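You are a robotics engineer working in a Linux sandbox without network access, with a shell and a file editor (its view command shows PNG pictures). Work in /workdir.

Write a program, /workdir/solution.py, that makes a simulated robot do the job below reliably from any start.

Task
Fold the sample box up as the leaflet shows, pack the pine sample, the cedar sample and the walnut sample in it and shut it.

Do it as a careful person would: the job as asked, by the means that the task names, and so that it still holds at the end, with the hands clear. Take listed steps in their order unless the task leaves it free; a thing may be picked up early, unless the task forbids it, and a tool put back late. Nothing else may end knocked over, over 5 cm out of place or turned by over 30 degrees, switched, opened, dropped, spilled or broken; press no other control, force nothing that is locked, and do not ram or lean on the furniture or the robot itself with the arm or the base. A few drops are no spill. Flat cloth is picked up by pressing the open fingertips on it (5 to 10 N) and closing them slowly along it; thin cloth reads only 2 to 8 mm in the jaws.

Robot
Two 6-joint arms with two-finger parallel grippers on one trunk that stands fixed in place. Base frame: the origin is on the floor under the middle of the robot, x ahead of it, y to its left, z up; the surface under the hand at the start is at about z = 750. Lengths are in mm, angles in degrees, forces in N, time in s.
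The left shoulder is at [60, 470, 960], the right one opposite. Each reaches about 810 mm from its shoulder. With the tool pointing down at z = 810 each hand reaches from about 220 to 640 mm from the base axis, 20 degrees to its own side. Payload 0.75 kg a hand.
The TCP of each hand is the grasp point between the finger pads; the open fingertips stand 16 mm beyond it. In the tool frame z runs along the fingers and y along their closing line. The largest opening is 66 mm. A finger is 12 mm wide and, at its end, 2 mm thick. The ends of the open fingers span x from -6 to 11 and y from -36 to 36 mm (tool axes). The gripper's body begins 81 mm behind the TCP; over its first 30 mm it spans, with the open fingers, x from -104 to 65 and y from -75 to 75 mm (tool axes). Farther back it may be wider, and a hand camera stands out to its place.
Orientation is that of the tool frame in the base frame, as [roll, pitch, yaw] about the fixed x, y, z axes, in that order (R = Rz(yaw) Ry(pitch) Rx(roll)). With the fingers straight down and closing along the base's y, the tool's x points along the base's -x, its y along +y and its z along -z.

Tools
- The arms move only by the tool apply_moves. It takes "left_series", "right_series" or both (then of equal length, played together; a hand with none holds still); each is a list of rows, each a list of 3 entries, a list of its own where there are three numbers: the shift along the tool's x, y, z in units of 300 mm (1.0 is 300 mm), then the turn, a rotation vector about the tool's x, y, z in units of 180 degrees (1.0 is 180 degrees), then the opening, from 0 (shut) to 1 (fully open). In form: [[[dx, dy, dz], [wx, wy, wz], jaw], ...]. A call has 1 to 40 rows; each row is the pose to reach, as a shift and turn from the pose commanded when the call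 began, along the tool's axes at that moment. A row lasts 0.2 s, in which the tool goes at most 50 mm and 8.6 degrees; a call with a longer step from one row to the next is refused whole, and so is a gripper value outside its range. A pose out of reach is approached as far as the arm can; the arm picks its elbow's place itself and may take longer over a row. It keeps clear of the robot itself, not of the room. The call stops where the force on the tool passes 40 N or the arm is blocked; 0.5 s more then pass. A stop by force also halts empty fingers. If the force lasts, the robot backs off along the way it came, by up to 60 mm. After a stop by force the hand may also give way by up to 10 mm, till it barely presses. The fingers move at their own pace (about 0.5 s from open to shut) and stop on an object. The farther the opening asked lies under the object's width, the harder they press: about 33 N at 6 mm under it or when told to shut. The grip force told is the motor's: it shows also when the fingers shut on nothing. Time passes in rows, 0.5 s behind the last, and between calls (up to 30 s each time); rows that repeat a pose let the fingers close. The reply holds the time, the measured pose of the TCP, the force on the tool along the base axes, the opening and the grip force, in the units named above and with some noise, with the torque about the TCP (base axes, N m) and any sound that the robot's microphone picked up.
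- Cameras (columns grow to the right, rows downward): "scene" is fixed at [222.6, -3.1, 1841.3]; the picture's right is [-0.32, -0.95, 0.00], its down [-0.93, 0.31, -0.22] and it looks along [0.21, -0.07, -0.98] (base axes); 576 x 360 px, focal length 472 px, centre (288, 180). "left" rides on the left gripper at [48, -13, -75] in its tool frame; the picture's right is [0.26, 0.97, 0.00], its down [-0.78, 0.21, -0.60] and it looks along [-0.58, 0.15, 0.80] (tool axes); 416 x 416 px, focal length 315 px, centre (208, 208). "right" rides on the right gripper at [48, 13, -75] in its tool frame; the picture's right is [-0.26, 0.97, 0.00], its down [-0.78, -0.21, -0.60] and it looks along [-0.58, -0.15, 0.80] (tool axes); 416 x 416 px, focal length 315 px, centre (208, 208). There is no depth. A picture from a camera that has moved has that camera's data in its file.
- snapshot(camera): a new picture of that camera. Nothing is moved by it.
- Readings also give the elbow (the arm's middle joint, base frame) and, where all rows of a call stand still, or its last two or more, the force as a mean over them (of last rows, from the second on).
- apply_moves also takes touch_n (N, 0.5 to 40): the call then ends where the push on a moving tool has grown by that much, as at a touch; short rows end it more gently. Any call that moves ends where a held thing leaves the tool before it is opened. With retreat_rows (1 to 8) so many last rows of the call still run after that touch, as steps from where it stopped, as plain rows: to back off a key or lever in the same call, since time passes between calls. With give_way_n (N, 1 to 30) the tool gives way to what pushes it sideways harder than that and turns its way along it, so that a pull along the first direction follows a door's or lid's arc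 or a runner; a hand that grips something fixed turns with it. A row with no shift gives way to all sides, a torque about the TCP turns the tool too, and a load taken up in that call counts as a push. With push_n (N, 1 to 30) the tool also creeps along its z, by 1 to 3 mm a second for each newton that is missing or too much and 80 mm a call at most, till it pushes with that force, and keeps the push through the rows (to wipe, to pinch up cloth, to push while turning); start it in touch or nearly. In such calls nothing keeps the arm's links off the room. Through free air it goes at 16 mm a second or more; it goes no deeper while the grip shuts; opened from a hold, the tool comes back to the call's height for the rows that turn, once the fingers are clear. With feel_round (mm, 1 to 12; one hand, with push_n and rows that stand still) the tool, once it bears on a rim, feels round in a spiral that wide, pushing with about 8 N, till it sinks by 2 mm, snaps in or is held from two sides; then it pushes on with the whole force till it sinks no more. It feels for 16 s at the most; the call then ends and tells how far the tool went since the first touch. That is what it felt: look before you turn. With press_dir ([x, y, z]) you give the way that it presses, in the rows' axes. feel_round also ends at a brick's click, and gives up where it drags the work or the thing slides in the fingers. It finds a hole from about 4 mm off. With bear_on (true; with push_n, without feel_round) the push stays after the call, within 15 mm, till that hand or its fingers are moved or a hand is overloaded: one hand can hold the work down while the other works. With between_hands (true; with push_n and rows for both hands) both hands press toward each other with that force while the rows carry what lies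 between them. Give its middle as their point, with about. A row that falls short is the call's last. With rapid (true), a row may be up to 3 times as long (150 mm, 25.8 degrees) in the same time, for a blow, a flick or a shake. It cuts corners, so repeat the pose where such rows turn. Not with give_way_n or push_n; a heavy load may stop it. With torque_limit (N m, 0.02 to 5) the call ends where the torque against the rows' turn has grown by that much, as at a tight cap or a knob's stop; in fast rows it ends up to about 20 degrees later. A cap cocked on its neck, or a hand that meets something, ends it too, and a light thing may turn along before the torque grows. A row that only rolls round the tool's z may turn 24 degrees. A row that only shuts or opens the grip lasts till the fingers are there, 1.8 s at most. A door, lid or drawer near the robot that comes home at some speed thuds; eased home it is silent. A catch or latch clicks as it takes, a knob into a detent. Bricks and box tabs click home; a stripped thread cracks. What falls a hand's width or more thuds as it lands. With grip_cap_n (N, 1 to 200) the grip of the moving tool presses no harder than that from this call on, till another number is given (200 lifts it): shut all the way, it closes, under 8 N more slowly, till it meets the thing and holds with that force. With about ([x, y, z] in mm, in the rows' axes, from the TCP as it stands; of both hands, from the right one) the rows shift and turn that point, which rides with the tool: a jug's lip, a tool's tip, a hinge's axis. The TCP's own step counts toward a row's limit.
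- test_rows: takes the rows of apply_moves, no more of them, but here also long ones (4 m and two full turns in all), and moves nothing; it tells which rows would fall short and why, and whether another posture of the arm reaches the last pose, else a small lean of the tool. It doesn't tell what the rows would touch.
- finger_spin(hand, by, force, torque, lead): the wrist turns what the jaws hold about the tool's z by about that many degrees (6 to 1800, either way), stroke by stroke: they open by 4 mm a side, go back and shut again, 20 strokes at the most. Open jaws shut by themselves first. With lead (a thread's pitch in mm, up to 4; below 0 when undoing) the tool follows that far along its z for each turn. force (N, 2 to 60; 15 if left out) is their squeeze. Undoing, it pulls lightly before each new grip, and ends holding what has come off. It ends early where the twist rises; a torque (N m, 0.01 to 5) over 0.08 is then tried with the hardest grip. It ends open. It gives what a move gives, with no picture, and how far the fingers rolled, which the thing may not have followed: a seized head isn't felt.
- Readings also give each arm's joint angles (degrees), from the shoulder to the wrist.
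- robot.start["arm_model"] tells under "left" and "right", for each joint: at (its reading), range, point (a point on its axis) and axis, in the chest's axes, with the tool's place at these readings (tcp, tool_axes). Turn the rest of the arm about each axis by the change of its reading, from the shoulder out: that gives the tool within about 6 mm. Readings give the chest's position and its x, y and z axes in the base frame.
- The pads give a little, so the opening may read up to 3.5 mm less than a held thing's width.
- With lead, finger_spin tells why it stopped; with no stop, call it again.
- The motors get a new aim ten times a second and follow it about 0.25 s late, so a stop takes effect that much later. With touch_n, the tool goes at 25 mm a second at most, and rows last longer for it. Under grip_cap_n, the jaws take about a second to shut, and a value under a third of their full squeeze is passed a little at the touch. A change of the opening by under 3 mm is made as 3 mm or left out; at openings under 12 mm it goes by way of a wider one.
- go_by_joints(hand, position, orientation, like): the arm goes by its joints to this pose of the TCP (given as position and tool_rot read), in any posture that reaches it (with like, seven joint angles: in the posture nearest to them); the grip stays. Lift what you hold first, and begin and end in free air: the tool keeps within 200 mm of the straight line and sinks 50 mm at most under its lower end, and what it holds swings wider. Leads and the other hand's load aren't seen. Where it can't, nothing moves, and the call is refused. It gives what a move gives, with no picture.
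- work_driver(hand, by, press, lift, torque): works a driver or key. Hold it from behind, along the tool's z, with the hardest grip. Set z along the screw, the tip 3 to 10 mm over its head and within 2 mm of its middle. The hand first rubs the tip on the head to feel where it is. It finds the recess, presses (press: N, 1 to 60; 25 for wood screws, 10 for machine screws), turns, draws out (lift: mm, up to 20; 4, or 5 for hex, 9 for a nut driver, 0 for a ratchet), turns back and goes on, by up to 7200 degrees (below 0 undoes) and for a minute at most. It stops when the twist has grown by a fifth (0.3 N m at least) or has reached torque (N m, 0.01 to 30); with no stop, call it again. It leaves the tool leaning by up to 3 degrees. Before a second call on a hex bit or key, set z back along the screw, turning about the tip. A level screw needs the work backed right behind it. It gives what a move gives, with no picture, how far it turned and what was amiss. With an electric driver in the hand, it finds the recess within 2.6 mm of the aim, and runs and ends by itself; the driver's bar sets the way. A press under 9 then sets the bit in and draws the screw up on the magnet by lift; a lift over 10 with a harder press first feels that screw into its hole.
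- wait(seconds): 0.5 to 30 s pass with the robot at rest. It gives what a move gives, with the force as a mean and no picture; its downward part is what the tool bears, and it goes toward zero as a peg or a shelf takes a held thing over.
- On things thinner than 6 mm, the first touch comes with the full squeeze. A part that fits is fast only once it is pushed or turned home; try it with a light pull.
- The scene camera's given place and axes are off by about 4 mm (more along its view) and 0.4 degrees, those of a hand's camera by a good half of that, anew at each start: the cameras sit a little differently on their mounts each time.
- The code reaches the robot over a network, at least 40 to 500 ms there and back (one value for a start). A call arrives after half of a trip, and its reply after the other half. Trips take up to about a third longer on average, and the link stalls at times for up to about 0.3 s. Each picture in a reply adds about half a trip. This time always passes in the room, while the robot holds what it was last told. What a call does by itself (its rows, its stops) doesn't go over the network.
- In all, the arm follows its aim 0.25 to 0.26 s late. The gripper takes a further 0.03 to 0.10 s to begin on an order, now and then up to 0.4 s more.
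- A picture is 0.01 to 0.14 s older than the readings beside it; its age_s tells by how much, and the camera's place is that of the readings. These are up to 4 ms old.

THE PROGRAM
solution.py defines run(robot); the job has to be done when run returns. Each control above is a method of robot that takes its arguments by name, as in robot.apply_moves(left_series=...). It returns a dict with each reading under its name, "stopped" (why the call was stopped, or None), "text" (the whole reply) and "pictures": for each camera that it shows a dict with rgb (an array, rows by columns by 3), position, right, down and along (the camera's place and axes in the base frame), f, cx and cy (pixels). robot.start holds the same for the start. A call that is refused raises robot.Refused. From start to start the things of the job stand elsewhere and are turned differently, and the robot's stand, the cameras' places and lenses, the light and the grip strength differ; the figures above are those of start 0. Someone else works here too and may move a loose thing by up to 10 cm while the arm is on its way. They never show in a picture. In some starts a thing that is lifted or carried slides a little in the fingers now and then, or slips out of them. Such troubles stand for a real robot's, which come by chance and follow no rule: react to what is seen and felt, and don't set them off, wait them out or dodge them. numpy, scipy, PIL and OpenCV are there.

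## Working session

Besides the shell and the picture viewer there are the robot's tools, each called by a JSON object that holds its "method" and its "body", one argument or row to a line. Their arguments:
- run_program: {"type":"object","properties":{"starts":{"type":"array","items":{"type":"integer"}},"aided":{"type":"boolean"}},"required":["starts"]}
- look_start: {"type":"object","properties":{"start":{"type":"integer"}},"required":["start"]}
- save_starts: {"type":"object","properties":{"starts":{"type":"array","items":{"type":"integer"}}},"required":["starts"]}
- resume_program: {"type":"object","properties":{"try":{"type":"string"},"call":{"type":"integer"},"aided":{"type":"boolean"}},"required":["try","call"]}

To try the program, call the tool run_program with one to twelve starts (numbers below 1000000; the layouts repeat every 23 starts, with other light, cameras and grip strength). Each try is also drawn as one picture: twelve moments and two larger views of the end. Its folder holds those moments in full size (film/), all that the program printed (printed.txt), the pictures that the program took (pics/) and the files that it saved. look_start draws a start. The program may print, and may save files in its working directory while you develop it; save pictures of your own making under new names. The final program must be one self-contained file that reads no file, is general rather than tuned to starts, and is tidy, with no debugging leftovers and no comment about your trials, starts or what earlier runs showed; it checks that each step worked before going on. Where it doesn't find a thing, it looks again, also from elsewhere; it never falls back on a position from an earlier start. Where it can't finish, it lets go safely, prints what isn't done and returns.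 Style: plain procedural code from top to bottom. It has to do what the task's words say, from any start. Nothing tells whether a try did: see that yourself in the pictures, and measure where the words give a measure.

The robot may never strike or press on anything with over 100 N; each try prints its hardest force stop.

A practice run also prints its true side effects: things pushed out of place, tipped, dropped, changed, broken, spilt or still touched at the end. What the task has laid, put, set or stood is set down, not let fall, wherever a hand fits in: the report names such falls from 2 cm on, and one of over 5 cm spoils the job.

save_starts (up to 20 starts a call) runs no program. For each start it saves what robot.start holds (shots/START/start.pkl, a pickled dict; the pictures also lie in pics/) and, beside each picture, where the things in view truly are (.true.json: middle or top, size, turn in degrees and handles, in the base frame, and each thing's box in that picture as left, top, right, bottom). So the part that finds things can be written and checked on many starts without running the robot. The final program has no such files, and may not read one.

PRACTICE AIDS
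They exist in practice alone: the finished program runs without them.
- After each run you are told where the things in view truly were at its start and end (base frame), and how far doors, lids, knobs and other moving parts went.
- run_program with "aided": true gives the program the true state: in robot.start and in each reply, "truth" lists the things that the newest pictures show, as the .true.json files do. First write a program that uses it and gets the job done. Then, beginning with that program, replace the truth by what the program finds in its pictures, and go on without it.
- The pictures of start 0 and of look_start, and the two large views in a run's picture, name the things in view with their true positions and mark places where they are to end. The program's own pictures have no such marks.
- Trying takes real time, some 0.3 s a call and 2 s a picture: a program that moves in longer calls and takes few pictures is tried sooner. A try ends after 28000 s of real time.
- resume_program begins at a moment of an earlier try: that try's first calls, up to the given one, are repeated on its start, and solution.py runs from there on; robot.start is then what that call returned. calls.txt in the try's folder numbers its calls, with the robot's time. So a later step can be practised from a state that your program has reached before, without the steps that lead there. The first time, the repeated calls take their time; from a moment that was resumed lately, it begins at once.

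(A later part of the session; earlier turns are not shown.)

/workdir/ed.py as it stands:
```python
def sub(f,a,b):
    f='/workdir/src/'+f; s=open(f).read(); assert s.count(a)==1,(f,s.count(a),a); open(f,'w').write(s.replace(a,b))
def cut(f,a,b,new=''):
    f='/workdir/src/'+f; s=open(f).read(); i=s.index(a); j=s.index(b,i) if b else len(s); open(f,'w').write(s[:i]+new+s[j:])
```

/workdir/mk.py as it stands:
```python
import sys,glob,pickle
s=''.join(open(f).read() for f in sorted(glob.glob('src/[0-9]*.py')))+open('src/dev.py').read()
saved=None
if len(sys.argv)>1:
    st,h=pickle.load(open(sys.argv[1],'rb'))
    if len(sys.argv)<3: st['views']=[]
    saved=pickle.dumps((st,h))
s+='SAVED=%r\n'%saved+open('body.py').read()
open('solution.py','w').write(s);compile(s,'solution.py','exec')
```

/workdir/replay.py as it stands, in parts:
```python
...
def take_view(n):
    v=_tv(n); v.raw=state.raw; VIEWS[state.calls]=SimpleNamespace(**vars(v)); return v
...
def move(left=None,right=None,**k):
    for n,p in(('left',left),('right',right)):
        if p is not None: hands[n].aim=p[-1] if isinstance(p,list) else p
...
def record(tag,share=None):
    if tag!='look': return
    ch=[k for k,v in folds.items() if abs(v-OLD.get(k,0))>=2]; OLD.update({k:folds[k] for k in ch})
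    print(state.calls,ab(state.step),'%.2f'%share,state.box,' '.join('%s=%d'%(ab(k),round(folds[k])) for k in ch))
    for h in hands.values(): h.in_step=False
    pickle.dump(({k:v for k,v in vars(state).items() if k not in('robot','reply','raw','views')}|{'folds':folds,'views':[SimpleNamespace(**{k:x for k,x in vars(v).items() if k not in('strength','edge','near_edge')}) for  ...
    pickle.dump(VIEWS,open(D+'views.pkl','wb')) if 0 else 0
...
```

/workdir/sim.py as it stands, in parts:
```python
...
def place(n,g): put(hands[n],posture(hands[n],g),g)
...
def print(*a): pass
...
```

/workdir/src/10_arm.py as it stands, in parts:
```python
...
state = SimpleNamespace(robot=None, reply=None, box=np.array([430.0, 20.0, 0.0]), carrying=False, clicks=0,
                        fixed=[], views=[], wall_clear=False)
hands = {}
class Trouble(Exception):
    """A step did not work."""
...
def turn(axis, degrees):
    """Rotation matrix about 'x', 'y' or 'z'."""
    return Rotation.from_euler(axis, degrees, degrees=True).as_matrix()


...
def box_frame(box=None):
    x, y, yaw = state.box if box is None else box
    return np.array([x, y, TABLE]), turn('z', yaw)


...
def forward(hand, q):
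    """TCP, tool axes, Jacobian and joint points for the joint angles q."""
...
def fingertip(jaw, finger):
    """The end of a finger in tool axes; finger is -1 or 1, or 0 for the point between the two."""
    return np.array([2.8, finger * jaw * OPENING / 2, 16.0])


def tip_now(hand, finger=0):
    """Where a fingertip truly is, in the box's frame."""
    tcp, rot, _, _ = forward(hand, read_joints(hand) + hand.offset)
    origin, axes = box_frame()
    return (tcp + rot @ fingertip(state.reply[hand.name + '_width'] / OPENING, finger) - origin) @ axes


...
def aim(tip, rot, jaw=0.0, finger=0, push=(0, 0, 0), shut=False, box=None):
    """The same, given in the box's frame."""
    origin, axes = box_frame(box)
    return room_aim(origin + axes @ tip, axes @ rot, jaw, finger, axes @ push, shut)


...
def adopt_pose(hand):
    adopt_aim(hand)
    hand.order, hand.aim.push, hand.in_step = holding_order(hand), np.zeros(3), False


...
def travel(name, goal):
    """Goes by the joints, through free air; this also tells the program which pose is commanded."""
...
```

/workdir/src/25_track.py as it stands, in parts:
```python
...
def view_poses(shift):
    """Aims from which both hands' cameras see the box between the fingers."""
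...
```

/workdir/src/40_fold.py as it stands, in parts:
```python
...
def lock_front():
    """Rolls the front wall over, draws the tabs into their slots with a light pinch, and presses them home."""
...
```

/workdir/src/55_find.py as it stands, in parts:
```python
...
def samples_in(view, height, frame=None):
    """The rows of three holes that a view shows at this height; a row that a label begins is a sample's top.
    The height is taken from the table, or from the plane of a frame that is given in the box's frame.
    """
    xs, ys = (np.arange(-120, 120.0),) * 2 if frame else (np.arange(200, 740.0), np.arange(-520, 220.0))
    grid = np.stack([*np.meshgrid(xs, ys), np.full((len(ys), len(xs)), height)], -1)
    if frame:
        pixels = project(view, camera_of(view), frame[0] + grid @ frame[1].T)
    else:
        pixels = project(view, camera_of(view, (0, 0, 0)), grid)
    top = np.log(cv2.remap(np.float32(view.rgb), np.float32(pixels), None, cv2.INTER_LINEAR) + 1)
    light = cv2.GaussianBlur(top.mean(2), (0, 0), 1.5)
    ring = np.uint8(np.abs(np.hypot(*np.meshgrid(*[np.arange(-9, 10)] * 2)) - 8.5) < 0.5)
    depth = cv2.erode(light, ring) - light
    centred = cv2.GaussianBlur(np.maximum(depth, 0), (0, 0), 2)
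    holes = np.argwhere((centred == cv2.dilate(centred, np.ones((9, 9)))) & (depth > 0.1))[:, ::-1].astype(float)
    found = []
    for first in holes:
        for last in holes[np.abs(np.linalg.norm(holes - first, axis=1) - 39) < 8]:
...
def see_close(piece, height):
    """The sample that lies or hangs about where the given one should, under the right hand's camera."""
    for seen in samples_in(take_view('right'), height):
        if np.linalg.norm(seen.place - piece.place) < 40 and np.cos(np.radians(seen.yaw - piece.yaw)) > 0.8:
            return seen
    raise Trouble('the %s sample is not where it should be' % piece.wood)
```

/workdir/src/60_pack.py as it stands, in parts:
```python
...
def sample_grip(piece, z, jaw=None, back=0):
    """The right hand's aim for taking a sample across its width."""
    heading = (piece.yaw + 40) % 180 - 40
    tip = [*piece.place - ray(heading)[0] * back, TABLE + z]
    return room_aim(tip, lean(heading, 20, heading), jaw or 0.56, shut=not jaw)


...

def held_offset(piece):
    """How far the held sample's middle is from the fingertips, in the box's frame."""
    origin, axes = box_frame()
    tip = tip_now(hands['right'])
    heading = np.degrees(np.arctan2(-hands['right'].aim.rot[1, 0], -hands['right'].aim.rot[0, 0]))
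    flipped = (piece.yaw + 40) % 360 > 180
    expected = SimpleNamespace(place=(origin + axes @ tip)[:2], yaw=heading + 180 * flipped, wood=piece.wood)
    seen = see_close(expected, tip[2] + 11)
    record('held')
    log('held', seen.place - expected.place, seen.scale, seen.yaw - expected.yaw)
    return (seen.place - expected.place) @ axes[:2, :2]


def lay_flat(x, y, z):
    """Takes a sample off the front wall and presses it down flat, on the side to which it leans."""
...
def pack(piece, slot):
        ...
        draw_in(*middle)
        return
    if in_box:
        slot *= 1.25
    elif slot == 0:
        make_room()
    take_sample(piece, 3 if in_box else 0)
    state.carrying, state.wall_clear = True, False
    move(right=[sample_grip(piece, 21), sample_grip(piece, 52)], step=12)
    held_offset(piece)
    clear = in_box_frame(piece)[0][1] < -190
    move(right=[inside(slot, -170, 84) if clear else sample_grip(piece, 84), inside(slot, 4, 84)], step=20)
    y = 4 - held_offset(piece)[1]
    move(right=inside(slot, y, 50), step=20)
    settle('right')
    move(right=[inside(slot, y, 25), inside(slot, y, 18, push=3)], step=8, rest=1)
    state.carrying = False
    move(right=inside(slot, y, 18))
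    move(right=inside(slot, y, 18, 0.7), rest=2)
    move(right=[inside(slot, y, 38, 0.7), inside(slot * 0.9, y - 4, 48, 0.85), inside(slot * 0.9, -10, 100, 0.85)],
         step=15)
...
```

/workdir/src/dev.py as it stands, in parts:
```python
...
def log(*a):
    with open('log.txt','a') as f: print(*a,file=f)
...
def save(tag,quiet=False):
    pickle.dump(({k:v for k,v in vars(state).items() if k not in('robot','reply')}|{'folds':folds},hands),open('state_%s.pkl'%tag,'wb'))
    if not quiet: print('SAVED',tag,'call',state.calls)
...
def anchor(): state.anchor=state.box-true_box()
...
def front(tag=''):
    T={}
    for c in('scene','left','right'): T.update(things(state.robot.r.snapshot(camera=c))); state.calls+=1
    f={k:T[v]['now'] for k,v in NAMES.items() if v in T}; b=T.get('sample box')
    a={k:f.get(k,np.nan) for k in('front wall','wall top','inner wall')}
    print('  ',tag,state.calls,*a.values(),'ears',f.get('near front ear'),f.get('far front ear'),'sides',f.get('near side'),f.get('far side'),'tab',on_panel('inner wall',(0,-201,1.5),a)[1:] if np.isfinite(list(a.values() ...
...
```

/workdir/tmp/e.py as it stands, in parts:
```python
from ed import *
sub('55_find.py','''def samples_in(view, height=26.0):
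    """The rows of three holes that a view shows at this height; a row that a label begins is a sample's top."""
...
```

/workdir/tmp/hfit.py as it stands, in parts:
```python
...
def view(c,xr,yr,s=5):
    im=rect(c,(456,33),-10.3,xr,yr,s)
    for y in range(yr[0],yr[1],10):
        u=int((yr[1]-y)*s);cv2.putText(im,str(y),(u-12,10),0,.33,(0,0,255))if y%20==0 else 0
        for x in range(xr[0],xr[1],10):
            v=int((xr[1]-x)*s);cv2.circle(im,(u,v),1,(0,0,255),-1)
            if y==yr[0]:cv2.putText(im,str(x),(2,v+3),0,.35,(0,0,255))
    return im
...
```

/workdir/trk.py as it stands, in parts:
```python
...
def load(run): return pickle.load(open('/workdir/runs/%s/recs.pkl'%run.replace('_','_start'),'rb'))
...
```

```bash
cd /workdir; cat off.py; cat replay.py; ls runs/092_start510/pics | tail -30; cat src/20_see.py | sed -n 1,185p
```

```text
import glob,pickle
exec(''.join(open(f).read() for f in sorted(glob.glob('/workdir/src/[0-9]*.py'))))
np.set_printoptions(suppress=True,precision=1,linewidth=200)
state.reply=pickle.load(open('/workdir/shots/0/start.pkl','rb'))
for n in('left','right'): hands[n]=make_hand(n,state.reply); adopt_pose(hands[n])
def trace(r): pass
def reach(n,g):
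    h=hands[n];tcp=g.tip-g.rot@fingertip(g.jaw,g.finger);d=np.linalg.norm(tcp-200*g.rot[:,2]-[60,470*h.sign,960])
    try: return round(d),np.degrees(posture(h,g)).round().astype(int)
    except Trouble: return round(d),'X'
# offline replay of an unaided try's pictures: python3 replay.py 092_start518 -> estimates and state_<call>.pkl
import sys,os,json
exec(open('/workdir/trk.py').read())
RUN=sys.argv[1]; D='/workdir/runs/%s/'%RUN; S=pickle.load(open('/workdir/shots/%s/start.pkl'%RUN.split('start')[1],'rb'))
state.reply=dict(S); MOUNT={}
def cam_axes(p):
    u,_,v=np.linalg.svd(np.array([p['right'],p['down'],p['along']]).T); return u@v
for n in('left','right'):
    hands[n]=make_hand(n,S); adopt_pose(hands[n]); t,r=read_pose(hands[n]); p=S['pictures'][n]
    MOUNT[n]=((np.array(p['position'])-t)@r, r.T@cam_axes(p))
FILES=[f for f in sorted(glob.glob(D+'pics/*.png')) if '/000_' not in f]
CALLS=[int(l.split()[0]) for l in open(D+'calls.txt') if 'snapshot' in l]
assert len(FILES)==len(CALLS),(len(FILES),len(CALLS))
POS=[0]; state.step=''; VIEWS={}
def snapshot(camera):
    f=FILES[POS[0]]; assert f.endswith(camera+'.png'),(f,camera); state.calls=CALLS[POS[0]]; POS[0]+=1
    p=json.load(open(f[:-3]+'json')); p['rgb']=np.array(Image.open(f).convert('RGB'))
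    rot=cam_axes(p)@MOUNT[camera][1].T; tcp=np.array(p['position'])-rot@MOUNT[camera][0]; h=hands[camera]
    off=h.offset; h.offset=np.zeros(6); q=posture(h,room_aim(tcp+rot@fingertip(1,0),rot,1)); h.offset=off
    state.reply.update({camera+'_position':tcp,camera+'_tool_rot':Rotation.from_matrix(rot).as_euler('xyz',degrees=True),camera+'_joint angles':np.degrees(np.insert(q,2,0)),camera+'_width':66.})
    state.raw=p['rgb']
    return {'pictures':{camera:p},'text':''}
state.robot=SimpleNamespace(snapshot=snapshot,Refused=KeyError)
_tv=take_view
def take_view(n):
    v=_tv(n); v.raw=state.raw; VIEWS[state.calls]=SimpleNamespace(**vars(v)); return v
nop=lambda *a,**k:None
def move(left=None,right=None,**k):
    for n,p in(('left',left),('right',right)):
        if p is not None: hands[n].aim=p[-1] if isinstance(p,list) else p
travel=settle=pause=unwind=check_grip=back_off=fold_side=raise_front=lock_front=raise_lid=fold_wing=fold_flap=press_home=make_room=nop
def slide_box(new): print('   slide',new-state.box); state.box=np.array(new,float)
shift_box=slide_box
def fold_ear(side,end): folds[SIDES[side]+' side']=86
def shut_lid(): folds.update({'back wall': 88.0, 'lid': 92.0, 'flap': 86.0})
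def pack(piece,slot):
    while FILES[POS[0]].endswith('right.png'): take_view('right')
ab=lambda k:''.join(w[0] for w in k.split()); OLD={}
def record(tag,share=None):
    if tag!='look': return
    ch=[k for k,v in folds.items() if abs(v-OLD.get(k,0))>=2]; OLD.update({k:folds[k] for k in ch})
    print(state.calls,ab(state.step),'%.2f'%share,state.box,' '.join('%s=%d'%(ab(k),round(folds[k])) for k in ch))
    for h in hands.values(): h.in_step=False
    pickle.dump(({k:v for k,v in vars(state).items() if k not in('robot','reply','raw','views')}|{'folds':folds,'views':[SimpleNamespace(**{k:x for k,x in vars(v).items() if k not in('strength','edge','near_edge')}) for v in state.views]},hands),open(D+'state_%d.pkl'%state.calls,'wb'))
    pickle.dump(VIEWS,open(D+'views.pkl','wb')) if 0 else 0
LOCKED=int(sys.argv[2]) if len(sys.argv)>2 else 0
_il=is_locked
def is_locked(): return _il() or (LOCKED and state.calls>=LOCKED)
try:
    for f in(set_up,fold_tray,fold_lid,pack_samples,shut_box): f()
except (Trouble,AssertionError,IndexError) as e: print('END',repr(e))
pickle.dump((VIEWS,hands),open(D+'views.pkl','wb'))
401_right.json
401_right.png
408_left.json
408_left.png
409_right.json
409_right.png
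416_right.json
416_right.png
421_right.json
421_right.png
423_right.json
423_right.png
427_left.json
427_left.png
428_right.json
428_right.png
433_right.json
433_right.png
440_right.json
440_right.png
442_right.json
442_right.png
446_left.json
446_left.png
447_right.json
447_right.png
465_left.json
465_left.png
466_right.json
466_right.png

# ---------------------------------------------------------------- pictures of the flat blank

def mirrored(lines):
    return lines + [((-b[0], b[1]), (-a[0], a[1])) for a, b in lines]


def along_lines(lines):
    """Points along lines on the blank's upper face, with the normal to the right of each line."""
    points, normals = [], []
    for a, b in np.array(lines, float):
        length = np.linalg.norm(b - a)
        way = (b - a) / length
        for distance in np.linspace(2, length - 2, max(2, int(length / 3))):
            points.append([*(a + way * distance), 3.0])
            normals.append([way[1], -way[0], 0.0])
    return np.array(points), np.array(normals)


HALF_OUTLINE = [(0, -198), (81, -198), (83, -149), (88, -147), (126, -147), (135.5, -127), (137.3, -89), (137.3, 89),
                (135.5, 127), (126, 147), (84, 147), (100, 159), (125.2, 195), (125.2, 292), (83, 309), (77, 317),
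                (66, 358.5), (0, 358.5)]
OUTLINE = np.array(HALF_OUTLINE + [(-x, y) for x, y in HALF_OUTLINE[::-1]])
RIMS = along_lines(mirrored([
    ((0, -198), (29, -198)), ((33, -201), (64, -201)), ((80.8, -198), (82.8, -150)), ((91, -147), (125, -147)),
    ((125.7, -146.4), (136, -126.3)), ((135.5, -126), (135.5, -91)), ((137.3, -88), (137.3, 88)),
    ((135.5, 91), (135.5, 126)), ((136, 126.3), (125.7, 146.4)), ((125, 146.8), (100, 146.8)),
    ((125.1, 195), (125.1, 292)), ((125.5, 292), (83, 309)), ((76.9, 316.7), (65.9, 358.7)),
    ((66, 358.5), (0, 358.5))]))
CREASES = along_lines([((-80, y), (80, y)) for y in (91.6, 142.7, 315.7)] + [((-25, -91.8), (25, -91.8))] + mirrored([
    ((86.4, -85), (86.4, 85)), ((81.8, 150), (81.8, 305)), ((92, 88), (132, 88)), ((92, -87.5), (132, -87.5)),
    ((33, -84.7), (64, -84.7)), ((88.5, -140), (88.5, -95)), ((88.3, 95), (88.3, 140))]))


def take_view(name):
    """A hand camera's picture, as lightness and redness, with what is needed to tell where it was taken from."""
    hand = hands[name]
    picture = call('snapshot', camera=name)['pictures'][name]
    smooth = ndimage.gaussian_filter(picture['rgb'].astype(float), (0.8, 0.8, 0)) + 4
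    light = np.log(smooth.sum(2))
    u, _, v = np.linalg.svd(np.array([picture['right'], picture['down'], picture['along']]).T)
    tcp, rot = read_pose(hand)
    return SimpleNamespace(
        hand=hand, q=read_joints(hand), width=state.reply[name + '_width'],
        place=(np.array(picture['position']) - tcp) @ rot, axes=rot.T @ u @ v,
        f=picture['f'], centre=np.array([picture['cx'], picture['cy']]) - 0.5, rgb=smooth, light=light,
        red=np.log(smooth[..., 0] / smooth[..., 2]), clear=(light > np.percentile(light, 75) - 0.75).astype(float))


def camera_of(view, box=None, offset=None, mount=None):
    """The camera's place and axes in the box's frame."""
    offset = view.hand.offset if offset is None else offset
    mount = view.hand.mount if mount is None else mount
    tcp, rot, _, _ = forward(view.hand, view.q + offset)
    origin, axes = box_frame(box)
    return (tcp + rot @ (view.place + mount[:3]) - origin) @ axes, axes.T @ rot @ spin(mount[3:]) @ view.axes


def project(view, camera, points):
    local = (points - camera[0]) @ camera[1]
    return local[..., :2] / np.maximum(local[..., 2:], 1) * view.f + view.centre


def sample(image, pixels):
    return ndimage.map_coordinates(image, [pixels[..., 1], pixels[..., 0]], order=1)


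def match_outline(view, camera, span, turns):
    """The shift and turn of the blank, from where it is thought to lie, at which its rim fits the picture best."""
    cell, n = 2.0, int(span / 2)
    xs, ys = np.arange(-230 - span, 230 + span, cell), np.arange(-250 - span, 410 + span, cell)
    grid = np.stack([*np.meshgrid(xs, ys), np.full((len(ys), len(xs)), 2.0)], -1)
    pixels = project(view, camera, grid)
    clear = (sample(ndimage.minimum_filter(view.clear, 5), pixels) > 0.99).astype(np.float32)
    red = sample(view.red, pixels).astype(np.float32)
    mean = cv2.blur(red * clear, (13, 13)) / (cv2.blur(clear, (13, 13)) + 1e-3)
    contrast = np.clip((red - mean) / 0.06, -1, 1) * clear
    best = (-np.inf, None)
    for yaw in turns:
        inside = np.zeros(clear.shape, np.uint8)
        corners = (OUTLINE @ turn('z', yaw)[:2, :2].T - [xs[0], ys[0]]) / cell
        cv2.fillPoly(inside, [np.int32(corners * 16)], 1, shift=4)
        inside = inside.astype(np.float32)
        score = cv2.matchTemplate(contrast, (inside - cv2.blur(inside, (13, 13)))[n:-n, n:-n], cv2.TM_CCORR)
        row, column = np.unravel_index(score.argmax(), score.shape)
        if score.max() > best[0]:
            best = score.max(), np.array([(column - n) * cell, (row - n) * cell, yaw])
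    return best[1]


def find_lines(view, camera, reach):
    """Points of the flat blank's rim and creases, the pixels where they are seen, and the lines' normals there."""
    found = []
    across = np.arange(-reach - 4, reach + 4.01, 0.25)
    for (points, normals), is_rim in ((RIMS, True), (CREASES, False)):
        points = points.copy()
        if is_rim:
            points[((camera[0] - points) * normals).sum(1) > 0, 2] = 0
        pixels = project(view, camera, points[:, None] + normals[:, None] * across[None, :, None])
        clear = sample(view.clear, pixels)
        profile = ndimage.uniform_filter1d(sample(view.red if is_rim else view.light, pixels), 3, axis=0)
        if is_rim:
            mean = ndimage.uniform_filter1d(profile, 13, axis=1)
            strength = (mean[:, 10:-22] - mean[:, 22:-10]) / 0.08
        else:
            mean = ndimage.uniform_filter1d(profile, 7, axis=1)
            strength = (np.minimum(profile[:, :-32], profile[:, 32:]) - mean[:, 16:-16]) / 0.02
        peak = strength.argmax(1)
        good = (clear.mean(1) > 0.85) & (clear[:, 0] > 0.9) & (clear[:, -1] > 0.9)
        good &= (strength.max(1) > 1) & (peak > 0) & (peak < strength.shape[1] - 1)
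        way = project(view, camera, points + np.cross(normals, [0, 0, 1])) - project(view, camera, points)
        way = way[:, ::-1] * [-1, 1] / (np.linalg.norm(way, axis=1)[:, None] + 1e-9)
        found.append((points[good], pixels[np.arange(len(peak)), peak + 16][good], way[good]))
    return [np.concatenate(part) for part in zip(*found)]


def line_misses(view, camera, lines):
    return ((project(view, camera, lines[0]) - lines[1]) * lines[2]).sum(1)


def share_matched(view, camera, lines):
    """The share of the blank's rim and creases, as far as they are in view, that meets the lines seen."""
    pixels = project(view, camera, np.r_[RIMS[0], CREASES[0]])
    shown = np.sum(sample(ndimage.minimum_filter(view.clear, 7), pixels) > 0.9)
    return np.sum(np.abs(line_misses(view, camera, lines)) < 1) / max(shown, 200)


def fit_camera(view, camera):
    """Draws a camera pose that is nearly right to the flat blank's lines."""
    for reach in (10, 7, 5, 4, 3):
        lines = find_lines(view, camera, reach)

        def misses(change):
            moved = camera[0] + change[:3], spin(change[3:]) @ camera[1]
            return np.r_[line_misses(view, moved, lines), change[:3] * 0.05, change[3:] * 10]
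        change = least_squares(misses, np.zeros(6), loss='cauchy', f_scale=reach / 4, x_scale=[3] * 3 + [0.01] * 3).x
        camera = camera[0] + change[:3], spin(change[3:]) @ camera[1]
    return camera


def lock_on_blank(view, span, turns):
    """The camera pose, free of the arm's readings, from which the flat blank looks as it does in the view, or None.

    The hand may lean by some degrees more or less than it reads, so one lean after another is tried.
    """
    place, axes = camera_of(view)
    best, found = 0.6, None
    for tilt in sorted(itertools.product(range(-9, 10, 3), repeat=2), key=np.linalg.norm)[:37]:
        leant = spin(np.radians([*tilt, 0])) @ axes
        x, y, yaw = match_outline(view, (place, leant), span, turns)
        camera = fit_camera(view, ((place - [x, y, 0]) @ turn('z', yaw), turn('z', -yaw) @ leant))
        lines = find_lines(view, camera, 2.5)
        view.tries = tilt  # dev
        share = share_matched(view, camera, lines)
        if share > best:
            best, found, view.lines = share, camera, lines
        if share > 0.76:
            break
    return found


def solve_arms(views):
    """Fits the joints' zero errors, the cameras' seats and the blank's place to the lines seen."""
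    spread = np.r_[np.radians([0.5, 0.5, 0.5, 3, 1.5, 4]), 1.5, 1.5, 3.5, np.radians([0.25] * 3)]
    start = state.box.copy()

    def parts(x, name):
        values = x[3:15] * spread if name == 'left' else x[15:27] * spread
        return values[:6], values[6:]

    def misses(x):
        return np.concatenate([line_misses(v, camera_of(v, start + x[:3], *parts(x, v.hand.name)), v.lines)
                               for v in views] + [x[3:] * 3, x[:3] * 0.01])
    x = least_squares(misses, np.zeros(27), loss='soft_l1', f_scale=3).x
    x = least_squares(misses, x, loss='cauchy', f_scale=2).x
    state.box = start + x[:3]
    for name, hand in hands.items():
        hand.offset, hand.mount = parts(x, name)


def view_aim(name, target, distance, rot):
    """The aim at which a hand's camera looks from a distance at a point of the table."""
    sign = hands[name].sign
    camera = np.array([*target, TABLE]) - rot @ [-0.58, 0.15 * sign, 0.8] * distance
    return room_aim(camera + rot @ (fingertip(1, 0) - [48, -13 * sign, -75]), rot, 1.0)
```

```bash
cd /workdir && python3 - <<'E'
from PIL import Image
fs=['421_right','423_right','440_right','442_right']
im=Image.new('RGB',(416*4,416))
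for i,f in enumerate(fs): im.paste(Image.open('runs/092_start510/pics/%s.png'%f).convert('RGB'),(416*i,0))
im.save('tmp/a.png')
E
cat runs/092_start510/printed.txt; sed -n 355,400p runs/092_start510/calls.txt
```

```text
packing the cedar sample: the cedar sample is not where it should be
packing the walnut sample: the walnut sample is not where it should be
The box is folded, packed and shut.
355 741.2 s apply_moves
356 743.4 s apply_moves
357 745.5 s apply_moves
358 745.8 s snapshot
359 746.1 s snapshot
360 751.8 s apply_moves
361 752.7 s apply_moves
362 753.7 s apply_moves
363 754.6 s apply_moves
364 755.5 s apply_moves
365 755.8 s snapshot
366 757.0 s apply_moves
367 758.4 s apply_moves
368 759.7 s apply_moves
369 761.2 s apply_moves
370 761.5 s snapshot
371 766.0 s apply_moves
372 766.2 s snapshot
373 767.7 s apply_moves
374 770.4 s apply_moves
375 772.4 s apply_moves
376 772.6 s snapshot
377 772.9 s snapshot
378 779.7 s apply_moves
379 781.7 s apply_moves
380 783.4 s apply_moves
381 788.4 s apply_moves
382 788.6 s snapshot
383 789.9 s apply_moves
384 790.8 s apply_moves
385 792.2 s apply_moves
386 793.5 s apply_moves
387 795.0 s apply_moves
388 795.2 s snapshot
389 800.4 s apply_moves
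390 800.6 s snapshot
391 802.0 s apply_moves
392 804.8 s apply_moves
393 806.5 s apply_moves
394 806.8 s snapshot
395 807.1 s snapshot
396 813.0 s apply_moves
397 817.9 s apply_moves
398 822.4 s apply_moves
399 825.0 s apply_moves
400 827.3 s apply_moves
```

View /workdir/tmp/a.png

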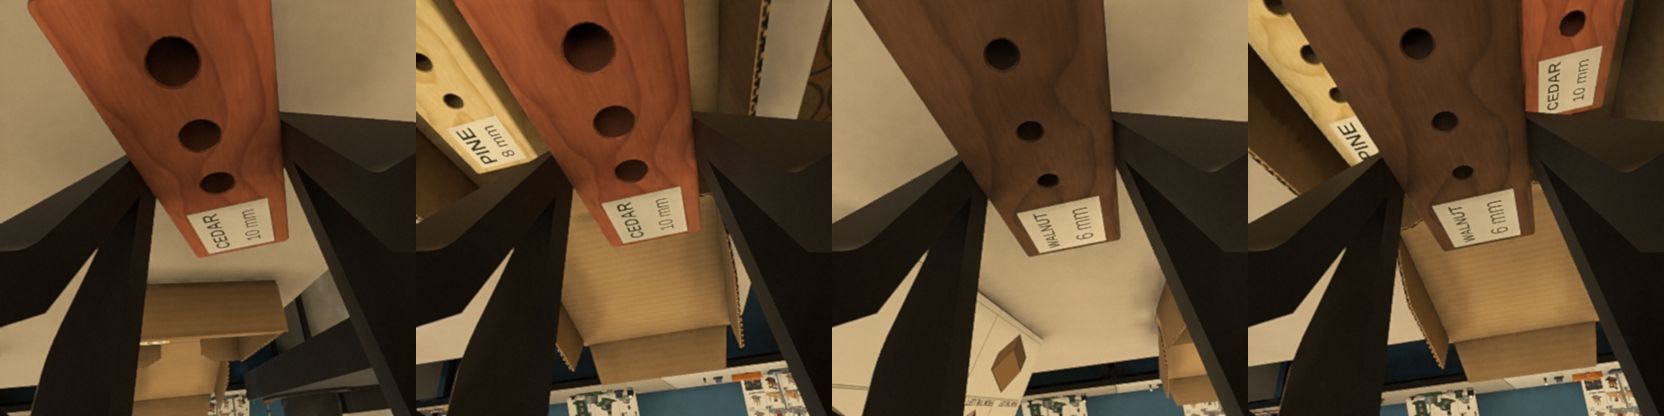

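```bash
cd /workdir && cat trk.py; cat > tmp/h1.py <<'E'
exec(open('/workdir/trk.py').read())
V,H=pickle.load(open('/workdir/runs/092_start510/views.pkl','rb'))
hands.update(H)
st,_=pickle.load(open('/workdir/runs/092_start510/state_359.pkl','rb')); state.box=st['box']
for c in (370,372,388,390):
    v=V[c]; h=v.hand
    tcp,rot,_,_=forward(h,v.q+h.offset); tip=tcp+rot@fingertip(.56,0)
    print(c,tip, np.degrees(np.arctan2(-rot[1,0],-rot[0,0])))
    for dz in (-6,-3,0,3,6):
        print('  ',dz,[(p.wood,p.place,round(p.yaw),round(p.scale,2),p.labelled) for p in samples_in(v,tip[2]-750+11+dz)])
E
python3 tmp/h1.py
```

```text
exec(open('/workdir/off.py').read())
import time
from PIL import Image
def log(*a): pass
def load(run): return pickle.load(open('/workdir/runs/%s/recs.pkl'%run.replace('_','_start'),'rb'))
def views_of(r):
    vs=[]
    for n,(o,m) in r['arms'].items(): hands[n].offset,hands[n].mount=o,m
    for c,p,rep in r["shots"]:
        if c=="scene": continue
        state.reply=rep; state.robot=SimpleNamespace(snapshot=lambda camera:{'pictures':{camera:p},'text':''}); v=take_view(c); v.raw=p['rgb']; vs.append(v)
    return vs
def overlay(v,cam=None,sc=2,txt='',ang=None):
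    im=cv2.resize(np.ascontiguousarray(v.raw).astype('uint8'),None,fx=sc,fy=sc,interpolation=cv2.INTER_CUBIC)
    e=edges_in_view(v,cam or v.camera,pose_box(ang or folds))
    for f in(0,1):
        for p,h in zip(e.pixels[f][e.seen[f]],EDGES.hinge[e.seen[f]]): cv2.circle(im,tuple(np.int32(((p+.5)*sc-.5)*16)),10,(0,255,0) if h==0 else (0,200,255),-1,cv2.LINE_AA,4)
    c=cv2.findContours(cv2.resize(v.free,None,fx=sc,fy=sc,interpolation=0),cv2.RETR_LIST,cv2.CHAIN_APPROX_SIMPLE)[0]; cv2.drawContours(im,c,-1,(255,0,255),1)
    cv2.putText(im,txt,(3,14),0,.5,(0,255,255),1); return im
def show(ims,cols,out='tmp/m.png'):
    while len(ims)%cols: ims.append(ims[0]*0)
    Image.fromarray(np.vstack([np.hstack(ims[i:i+cols]) for i in range(0,len(ims),cols)])).save(out)
370 [ 426.1 -292.3  801.7] 113.14513681624523
   -6 [('cedar', array([ 438.7, -316.8]), 113, np.float64(1.14), np.False_), ('cedar', array([ 424.3, -283.2]), -67, np.float64(1.14), np.True_)]
   -3 [('cedar', array([ 438.7, -319. ]), 113, np.float64(1.09), np.False_), ('cedar', array([ 425.3, -287. ]), -67, np.float64(1.09), np.True_)]
   0 [('cedar', array([ 438.8, -320.2]), 113, np.float64(1.0), np.False_), ('cedar', array([ 426.2, -290.8]), -67, np.float64(1.0), np.True_)]
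   3 [('cedar', array([ 438.9, -321.4]), 113, np.float64(0.94), np.False_), ('cedar', array([ 427.1, -293.6]), -67, np.float64(0.94), np.True_)]
   6 [('cedar', array([ 439. , -323.6]), 113, np.float64(0.88), np.False_), ('cedar', array([ 428. , -297.4]), -67, np.float64(0.88), np.True_)]
372 [356.4  42.2 834.1] 90.28173828386095
   -6 [('cedar', array([358.9,  13. ]), 92, np.float64(1.0), np.False_), ('cedar', array([358.1,  45. ]), -88, np.float64(1.0), np.True_)]
   -3 []
   0 []
   3 []
   6 []
388 [ 567.4 -278.6  800.2] 91.58293876992074
   -6 [('cedar', array([ 569.9, -306.6]), 91, np.float64(1.13), np.False_), ('walnut', array([ 569.1, -270.4]), -89, np.float64(1.13), np.True_)]
   -3 [('cedar', array([ 569.8, -307.8]), 93, np.float64(1.05), np.False_), ('walnut', array([ 568.2, -274.2]), -87, np.float64(1.05), np.True_)]
   0 [('cedar', array([ 569.8, -309.1]), 93, np.float64(0.98), np.False_), ('walnut', array([ 568.2, -277.9]), -87, np.float64(0.98), np.True_)]
   3 [('cedar', array([ 568.9, -310.2]), 92, np.float64(0.92), np.False_), ('walnut', array([ 568.1, -280.8]), -88, np.float64(0.92), np.True_)]
   6 [('cedar', array([ 568.8, -312.4]), 93, np.float64(0.87), np.False_), ('walnut', array([ 567.2, -284.6]), -87, np.float64(0.87), np.True_)]
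390 [393.5  40.3 832.8] 90.06549104299143
   -6 []
   -3 []
   0 []
   3 []
   6 []
```

```bash
cd /workdir && cat > tmp/h1.py <<'E'
exec(open('/workdir/trk.py').read())
V,H=pickle.load(open('/workdir/runs/092_start510/views.pkl','rb'))
hands.update(H)
st,_=pickle.load(open('/workdir/runs/092_start510/state_359.pkl','rb')); state.box=st['box']
for c in (372,390):
    v=V[c]; h=v.hand
    tcp,rot,_,_=forward(h,v.q+h.offset); o,ax=box_frame(); tip=(tcp+rot@fingertip(.56,0)-o)@ax
    print(c,tip)
    for pitch in (0,-6,6,-12,12,18):
      for dz in (11,7):
        print('  ',pitch,dz,[(p.wood,p.place,round(p.yaw),round(float(p.scale),2),bool(p.labelled)) for p in samples_in(v,dz,(tip,turn('x',pitch)))])
E
python3 tmp/h1.py
```

```text
372 [-37.6   1.5  84.1]
   0 11 []
   0 7 []
   -6 11 []
   -6 7 [('cedar', array([  1., -32.]), 90, 1.0, False), ('cedar', array([1., 0.]), -90, 1.0, True)]
   6 11 [('cedar', array([  2.8, -29.5]), 95, 0.85, False), ('cedar', array([ 0.2, -2.5]), -85, 0.85, True)]
   6 7 [('cedar', array([  1.9, -27.3]), 92, 0.9, False), ('cedar', array([1.1, 1.3]), -88, 0.9, True)]
   -12 11 []
   -12 7 []
   12 11 []
   12 7 [('cedar', array([  2.8, -26.4]), 93, 0.87, False), ('cedar', array([1.2, 1.4]), -87, 0.87, True)]
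   18 11 []
   18 7 [('cedar', array([  2.8, -25.4]), 93, 0.87, False), ('cedar', array([1.2, 2.4]), -87, 0.87, True)]
390 [-0.6 -0.4 82.8]
   0 11 []
   0 7 []
   -6 11 []
   -6 7 []
   6 11 []
   6 7 []
   -12 11 []
   -12 7 []
   12 11 []
   12 7 []
   18 11 []
   18 7 [('cedar', array([  2.8, -24.4]), 93, 0.87, False), ('walnut', array([1.2, 3.4]), -87, 0.87, True)]
```

```bash
cd /workdir && python3 - <<'E'
from ed import *
sub('55_find.py',"top = np.log(cv2.remap(np.float32(view.rgb), np.float32(pixels), None, cv2.INTER_LINEAR) + 1)",
"top = cv2.remap(np.float32(np.log(view.rgb + 1)), np.float32(pixels), None, cv2.INTER_LINEAR, None, cv2.BORDER_REPLICATE)")
E
python3 tmp/h1.py; ls tmp/*.py | tr '\n' ' '; ls -d runs/*/recs.pkl | tr '\n' ' '
```

```text
372 [-37.6   1.5  84.1]
   0 11 [('pine', array([  0. , -35.1]), 90, 0.97, False), ('cedar', array([ 0. , -3.9]), -90, 0.97, True)]
   0 7 [('pine', array([  1. , -32.8]), 90, 1.05, False), ('cedar', array([1. , 0.8]), -90, 1.05, True)]
   -6 11 [('pine', array([ -0.9, -37.9]), 89, 1.03, False), ('cedar', array([-0.1, -5.1]), -91, 1.03, True)]
   -6 7 [('pine', array([  0.1, -35.7]), 89, 1.11, False), ('cedar', array([ 0.9, -0.3]), -91, 1.11, True)]
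   6 11 [('pine', array([  0.9, -32.2]), 92, 0.92, False), ('cedar', array([ 0.1, -2.8]), -88, 0.92, True)]
   6 7 [('pine', array([  1., -31.]), 90, 1.0, False), ('cedar', array([1., 1.]), -90, 1.0, True)]
   -12 11 [('walnut', array([ -0.9, -42.7]), 89, 1.11, False), ('walnut', array([-0.1, -7.3]), -91, 1.11, True)]
   -12 7 [('walnut', array([ -0.8, -39.4]), 88, 1.21, False), ('walnut', array([ 0.8, -0.6]), -92, 1.21, True)]
   12 11 [('pine', array([  0.9, -30.3]), 92, 0.9, False), ('cedar', array([ 0.1, -1.7]), -88, 0.9, True)]
   12 7 [('pine', array([  1.9, -29.2]), 92, 0.95, False), ('cedar', array([1.1, 1.2]), -88, 0.95, True)]
   18 11 [('pine', array([  1.8, -28.4]), 93, 0.87, False), ('cedar', array([ 0.2, -0.6]), -87, 0.87, True)]
   18 7 [('pine', array([  1.9, -28.2]), 92, 0.95, False), ('cedar', array([1.1, 2.2]), -88, 0.95, True)]
390 [-0.6 -0.4 82.8]
   0 11 [('pine', array([  0., -35.]), 90, 1.0, False), ('walnut', array([ 0., -3.]), -90, 1.0, True)]
   0 7 [('pine', array([  1. , -32.8]), 90, 1.08, False), ('walnut', array([1. , 1.8]), -90, 1.08, True)]
   -6 11 [('pine', array([  0. , -38.8]), 90, 1.08, False), ('walnut', array([ 0. , -4.2]), -90, 1.08, True)]
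   -6 7 [('pine', array([  0.1, -35.5]), 89, 1.16, False), ('walnut', array([0.9, 1.5]), -91, 1.16, True)]
   6 11 [('pine', array([  0.9, -32.2]), 92, 0.95, False), ('walnut', array([ 0.1, -1.8]), -88, 0.95, True)]
   6 7 [('pine', array([  1. , -30.9]), 90, 1.03, False), ('walnut', array([1. , 1.9]), -90, 1.03, True)]
   -12 11 [('walnut', array([ -0.9, -42.5]), 89, 1.16, True), ('walnut', array([-0.1, -5.5]), -91, 1.16, True)]
   -12 7 []
   12 11 [('pine', array([  0.9, -30.2]), 92, 0.92, False), ('walnut', array([ 0.1, -0.8]), -88, 0.92, True)]
   12 7 [('pine', array([  1.9, -29.1]), 92, 0.97, False), ('walnut', array([1.1, 2.1]), -88, 0.97, True)]
   18 11 [('pine', array([  1.8, -28.3]), 93, 0.9, False), ('walnut', array([0.2, 0.3]), -87, 0.9, True)]
   18 7 [('pine', array([  1.9, -28.1]), 92, 0.97, False), ('pine', array([1.1, 3.1]), -88, 0.97, True)]
tmp/b3.py tmp/b4.py tmp/b5.py tmp/b6.py tmp/b7.py tmp/c1.py tmp/c2.py tmp/c3.py tmp/c4.py tmp/cal1.py tmp/cal2.py tmp/cal3.py tmp/cal4.py tmp/cal5.py tmp/chk.py tmp/drop.py tmp/e.py tmp/edge.py tmp/f1.py tmp/f2.py tmp/f3.py tmp/f4.py tmp/f5.py tmp/f6.py tmp/f7.py tmp/f8.py tmp/fr1.py tmp/g.py tmp/h1.py tmp/hfit.py tmp/k1.py tmp/k2.py tmp/k3.py tmp/k4.py tmp/kfit.py tmp/put.py tmp/r1.py tmp/shut.py tmp/t.py tmp/t10.py tmp/t11.py tmp/t2.py tmp/t3.py tmp/t4.py tmp/t5.py tmp/t6.py tmp/t7.py tmp/t8.py tmp/t9.py tmp/truths.py tmp/v1.py tmp/v2.py tmp/v3.py tmp/v4.py tmp/v5.py tmp/w.py runs/061_start1/recs.pkl runs/061_start14/recs.pkl runs/061_start22/recs.pkl runs/061_start7/recs.pkl runs/062_start14/recs.pkl runs/062_start22/recs.pkl runs/062_start9/recs.pkl runs/063_start14/recs.pkl runs/063_start22/recs.pkl runs/063_start9/recs.pkl runs/065_start9/recs.pkl runs/066_start9/recs.pkl runs/070_start9/recs.pkl runs/071_start9/recs.pkl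 runs/072_start100/recs.pkl runs/072_start101/recs.pkl runs/072_start102/recs.pkl runs/072_start103/recs.pkl runs/072_start104/recs.pkl runs/072_start105/recs.pkl runs/073_start200/recs.pkl runs/073_start202/recs.pkl runs/074_start200/recs.pkl runs/074_start201/recs.pkl runs/074_start203/recs.pkl runs/074_start204/recs.pkl runs/078_start300/recs.pkl runs/078_start303/recs.pkl runs/078_start304/recs.pkl runs/080_start305/recs.pkl runs/080_start306/recs.pkl runs/080_start307/recs.pkl runs/082_start307/recs.pkl runs/083_start307/recs.pkl runs/084_start307/recs.pkl runs/086_start401/recs.pkl runs/089_start307/recs.pkl runs/090_start307/recs.pkl runs/091_start307/recs.pkl runs/093_start510/recs.pkl runs/093_start513/recs.pkl runs/093_start518/recs.pkl runs/100_start518/recs.pkl runs/101_start518/recs.pkl runs/102_start510/recs.pkl 
```

```bash
cd /workdir && python3 - <<'E'
from ed import *
sub('55_find.py',"""    top = cv2.remap(np.float32(np.log(view.rgb + 1)), np.float32(pixels), None, cv2.INTER_LINEAR, None, cv2.BORDER_REPLICATE)
    light = cv2.GaussianBlur(top.mean(2), (0, 0), 1.5)
""","""    top, padded = [np.log(cv2.remap(np.float32(view.rgb), np.float32(pixels), None, cv2.INTER_LINEAR, None, border) + 1)
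                   for border in (cv2.BORDER_CONSTANT, cv2.BORDER_REPLICATE)]
    light = cv2.GaussianBlur(padded.mean(2), (0, 0), 1.5)
""")
sub('60_pack.py',"""def held_offset(piece):
    \"\"\"How far the held sample's middle is from the fingertips, in the box's frame.\"\"\"
    origin, axes = box_frame()
    tip = tip_now(hands['right'])
    heading = np.degrees(np.arctan2(-hands['right'].aim.rot[1, 0], -hands['right'].aim.rot[0, 0]))
    flipped = (piece.yaw + 40) % 360 > 180
    expected = SimpleNamespace(place=(origin + axes @ tip)[:2], yaw=heading + 180 * flipped, wood=piece.wood)
    seen = see_close(expected, tip[2] + 11)
    record('held')
    log('held', seen.place - expected.place, seen.scale, seen.yaw - expected.yaw)
    return (seen.place - expected.place) @ axes[:2, :2]
""","""def held_offset(piece):
    \"\"\"How far the sample that hangs lengthwise over the box has slid along in the fingers; it may have tipped, too.\"\"\"
    view, tip = take_view('right'), tip_now(hands['right'])
    record('held')
    yaw = -90 if (piece.yaw + 40) % 360 > 180 else 90
    for pitch in (0, 12, -12, 24, -24):
        for seen in samples_in(view, 10, (tip, turn('x', pitch))):
            if np.all(np.abs(seen.place) < [10, 40]) and abs(seen.yaw - yaw) < 20:
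                log('held', seen.place, seen.scale, pitch)
                return seen.place[1]
    if state.reply['right_width'] < 30:
        raise Trouble('the %s sample was lost' % piece.wood)
    return 0
""")
sub('60_pack.py',"""    move(right=[sample_grip(piece, 21), sample_grip(piece, 52)], step=12)
    held_offset(piece)
""","""    move(right=[sample_grip(piece, 21), sample_grip(piece, 52)], step=12)
""")
sub('60_pack.py',"y = 4 - held_offset(piece)[1]","y = 4 - held_offset(piece)")
E
python3 tmp/h1.py | head -8; grep -n "see_close" src/*.py; cat tmp/f8.py | head -40
```

```text
372 [-37.6   1.5  84.1]
   0 11 [('cedar', array([  0. , -35.1]), 90, 0.97, False), ('cedar', array([ 0. , -3.9]), -90, 0.97, True)]
   0 7 [('cedar', array([  1. , -32.8]), 90, 1.05, False), ('cedar', array([1. , 0.8]), -90, 1.05, True)]
   -6 11 [('cedar', array([ -0.9, -37.9]), 89, 1.03, False), ('cedar', array([-0.1, -5.1]), -91, 1.03, True)]
   -6 7 [('cedar', array([  0.1, -35.7]), 89, 1.11, False), ('cedar', array([ 0.9, -0.3]), -91, 1.11, True)]
   6 11 [('cedar', array([  0.9, -32.2]), 92, 0.92, False), ('cedar', array([ 0.1, -2.8]), -88, 0.92, True)]
   6 7 [('cedar', array([  1., -31.]), 90, 1.0, False), ('cedar', array([1., 1.]), -90, 1.0, True)]
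   -12 11 [('cedar', array([ -0.9, -42.7]), 89, 1.11, False), ('walnut', array([-0.1, -7.3]), -91, 1.11, True)]
src/55_find.py:87:def see_close(piece, height):
src/60_pack.py:19:    seen = see_close(piece, 26 + floor)
import pickle,numpy as np
np.set_printoptions(suppress=True,precision=2,linewidth=200)
rows=pickle.load(open('tmp/fp0.pkl','rb'))+pickle.load(open('tmp/fp1.pkl','rb'))
def feats(r):
    label,wood,hole,border,c,d=r[6]
    return np.array([np.percentile(np.abs(c-wood).max(1),80),min(d),hole,label[2]-label[0],np.abs(border).max()])
T=np.array([feats(r) for r in rows if r[5]<25]); print(len(T),'spread mindepth hole blue border'); print(np.percentile(T,[0,1,5,50,95,99,100],axis=0))
print('wrong wood',[(r[0],r[1],r[2],r[3]) for r in rows if r[5]<25 and r[2]!=r[3]])
seen=set()
for r in rows:
    k=(r[0],r[1],r[3],r[4],tuple((r[7]//30).astype(int)))
    if r[5]>=25 and k not in seen: seen.add(k); print(r[0],r[1],r[2],r[3],r[4],round(r[5]),r[7],r[8] is not None,feats(r))
```

```bash
cd /workdir && python3 - <<'E'
from ed import *
sub('60_pack.py',"""    view, tip = take_view('right'), tip_now(hands['right'])
""","""    if state.reply['right_width'] < 30:
        raise Trouble('the %s sample was lost' % piece.wood)
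    view, tip = take_view('right'), tip_now(hands['right'])
""")
sub('60_pack.py',"""    if state.reply['right_width'] < 30:
        raise Trouble('the %s sample was lost' % piece.wood)
    return 0
""","""    return 0
""")
E
ls runs/092_start513/pics | grep png | tr '\n' ' '; sed -n 170,235p runs/092_start513/calls.txt | tr '\n' ';'; cat runs/092_start513/printed.txt
```

```text
000_left.png 000_right.png 000_scene.png 005_left.png 007_left.png 010_left.png 012_left.png 015_left.png 017_left.png 021_right.png 024_right.png 026_right.png 029_right.png 031_right.png 035_left.png 039_left.png 040_right.png 050_left.png 051_right.png 060_left.png 061_right.png 087_left.png 088_right.png 111_left.png 112_right.png 132_left.png 133_right.png 149_left.png 150_right.png 172_left.png 173_right.png 192_left.png 193_right.png 216_left.png 217_right.png 242_left.png 243_right.png 273_left.png 274_right.png 297_left.png 298_right.png 305_left.png 306_right.png 313_left.png 314_right.png 322_left.png 323_right.png 330_left.png 331_right.png 339_left.png 340_right.png 364_left.png 365_right.png 393_left.png 394_right.png 170 374.7 s apply_moves;171 375.9 s apply_moves;172 378.7 s apply_moves;173 384.5 s wait;174 387.1 s apply_moves;175 389.5 s apply_moves;176 392.8 s apply_moves;177 393.1 s snapshot;178 393.5 s snapshot;179 398.4 s apply_moves;180 400.4 s apply_moves;181 401.8 s apply_moves;182 405.9 s apply_moves;183 409.8 s apply_moves;184 411.4 s apply_moves;185 412.5 s apply_moves;186 415.4 s apply_moves;187 418.1 s apply_moves;188 419.7 s apply_moves;189 421.7 s apply_moves;190 423.7 s apply_moves;191 426.2 s apply_moves;192 427.8 s apply_moves;193 429.8 s apply_moves;194 433.4 s apply_moves;195 434.4 s apply_moves;196 435.8 s apply_moves;197 437.2 s apply_moves;198 445.0 s wait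;199 447.2 s apply_moves;200 449.4 s apply_moves;201 449.7 s snapshot;202 450.1 s snapshot;203 455.2 s apply_moves;204 457.2 s apply_moves;205 458.6 s apply_moves;206 462.9 s apply_moves;207 467.3 s apply_moves;208 469.9 s apply_moves;209 471.8 s apply_moves;210 474.0 s apply_moves;211 475.6 s apply_moves;212 477.6 s apply_moves;213 479.6 s apply_moves;214 482.0 s apply_moves;215 484.1 s apply_moves;216 486.4 s apply_moves;217 490.0 s apply_moves;218 491.1 s apply_moves;219 492.1 s apply_moves;220 493.1 s apply_moves;221 494.1 s apply_moves;222 495.6 s apply_moves;223 497.0 s apply_moves;224 504.8 s wait;225 507.0 s apply_moves;226 509.2 s apply_moves;227 510.2 s go_by_joints;228 511.2 s go_by_joints;229 511.5 s snapshot;230 511.9 s snapshot;231 517.2 s apply_moves;232 519.1 s apply_moves;233 520.5 s apply_moves;234 524.8 s apply_moves;235 529.1 s apply_moves;Stopped, as locking the front wall did not work. Not done: folding the tray, folding the lid, packing the samples, shutting the box.
```

```bash
cd /workdir && python3 - <<'E'
from PIL import Image
fs=['216_left','217_right','242_left','243_right','273_left','274_right','297_left','298_right']
im=Image.new('RGB',(416*4,416*2))
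for i,f in enumerate(fs): im.paste(Image.open('runs/092_start513/pics/%s.png'%f).convert('RGB'),(416*(i%4),416*(i//4)))
im.save('tmp/a.png')
E
cat > body.py <<'E'
def job():
    state.verbose=True
    for n in hands: adopt_pose(hands[n]); travel(n,view_poses(0)[n])
    anchor(); front('start'); print(folds)
    real=move
    def spy(**k):
        real(**k)
        if 'right' in k and tip_now(hands['right'])[2]<80: front()
    globals()['move']=spy
    state.clicks=0
    lock_front()
    globals()['move']=real
    front('end'); print('clicks',state.clicks)
E
python3 mk.py runs/092_start513/state_178.pkl
```

```text
(no output)
```

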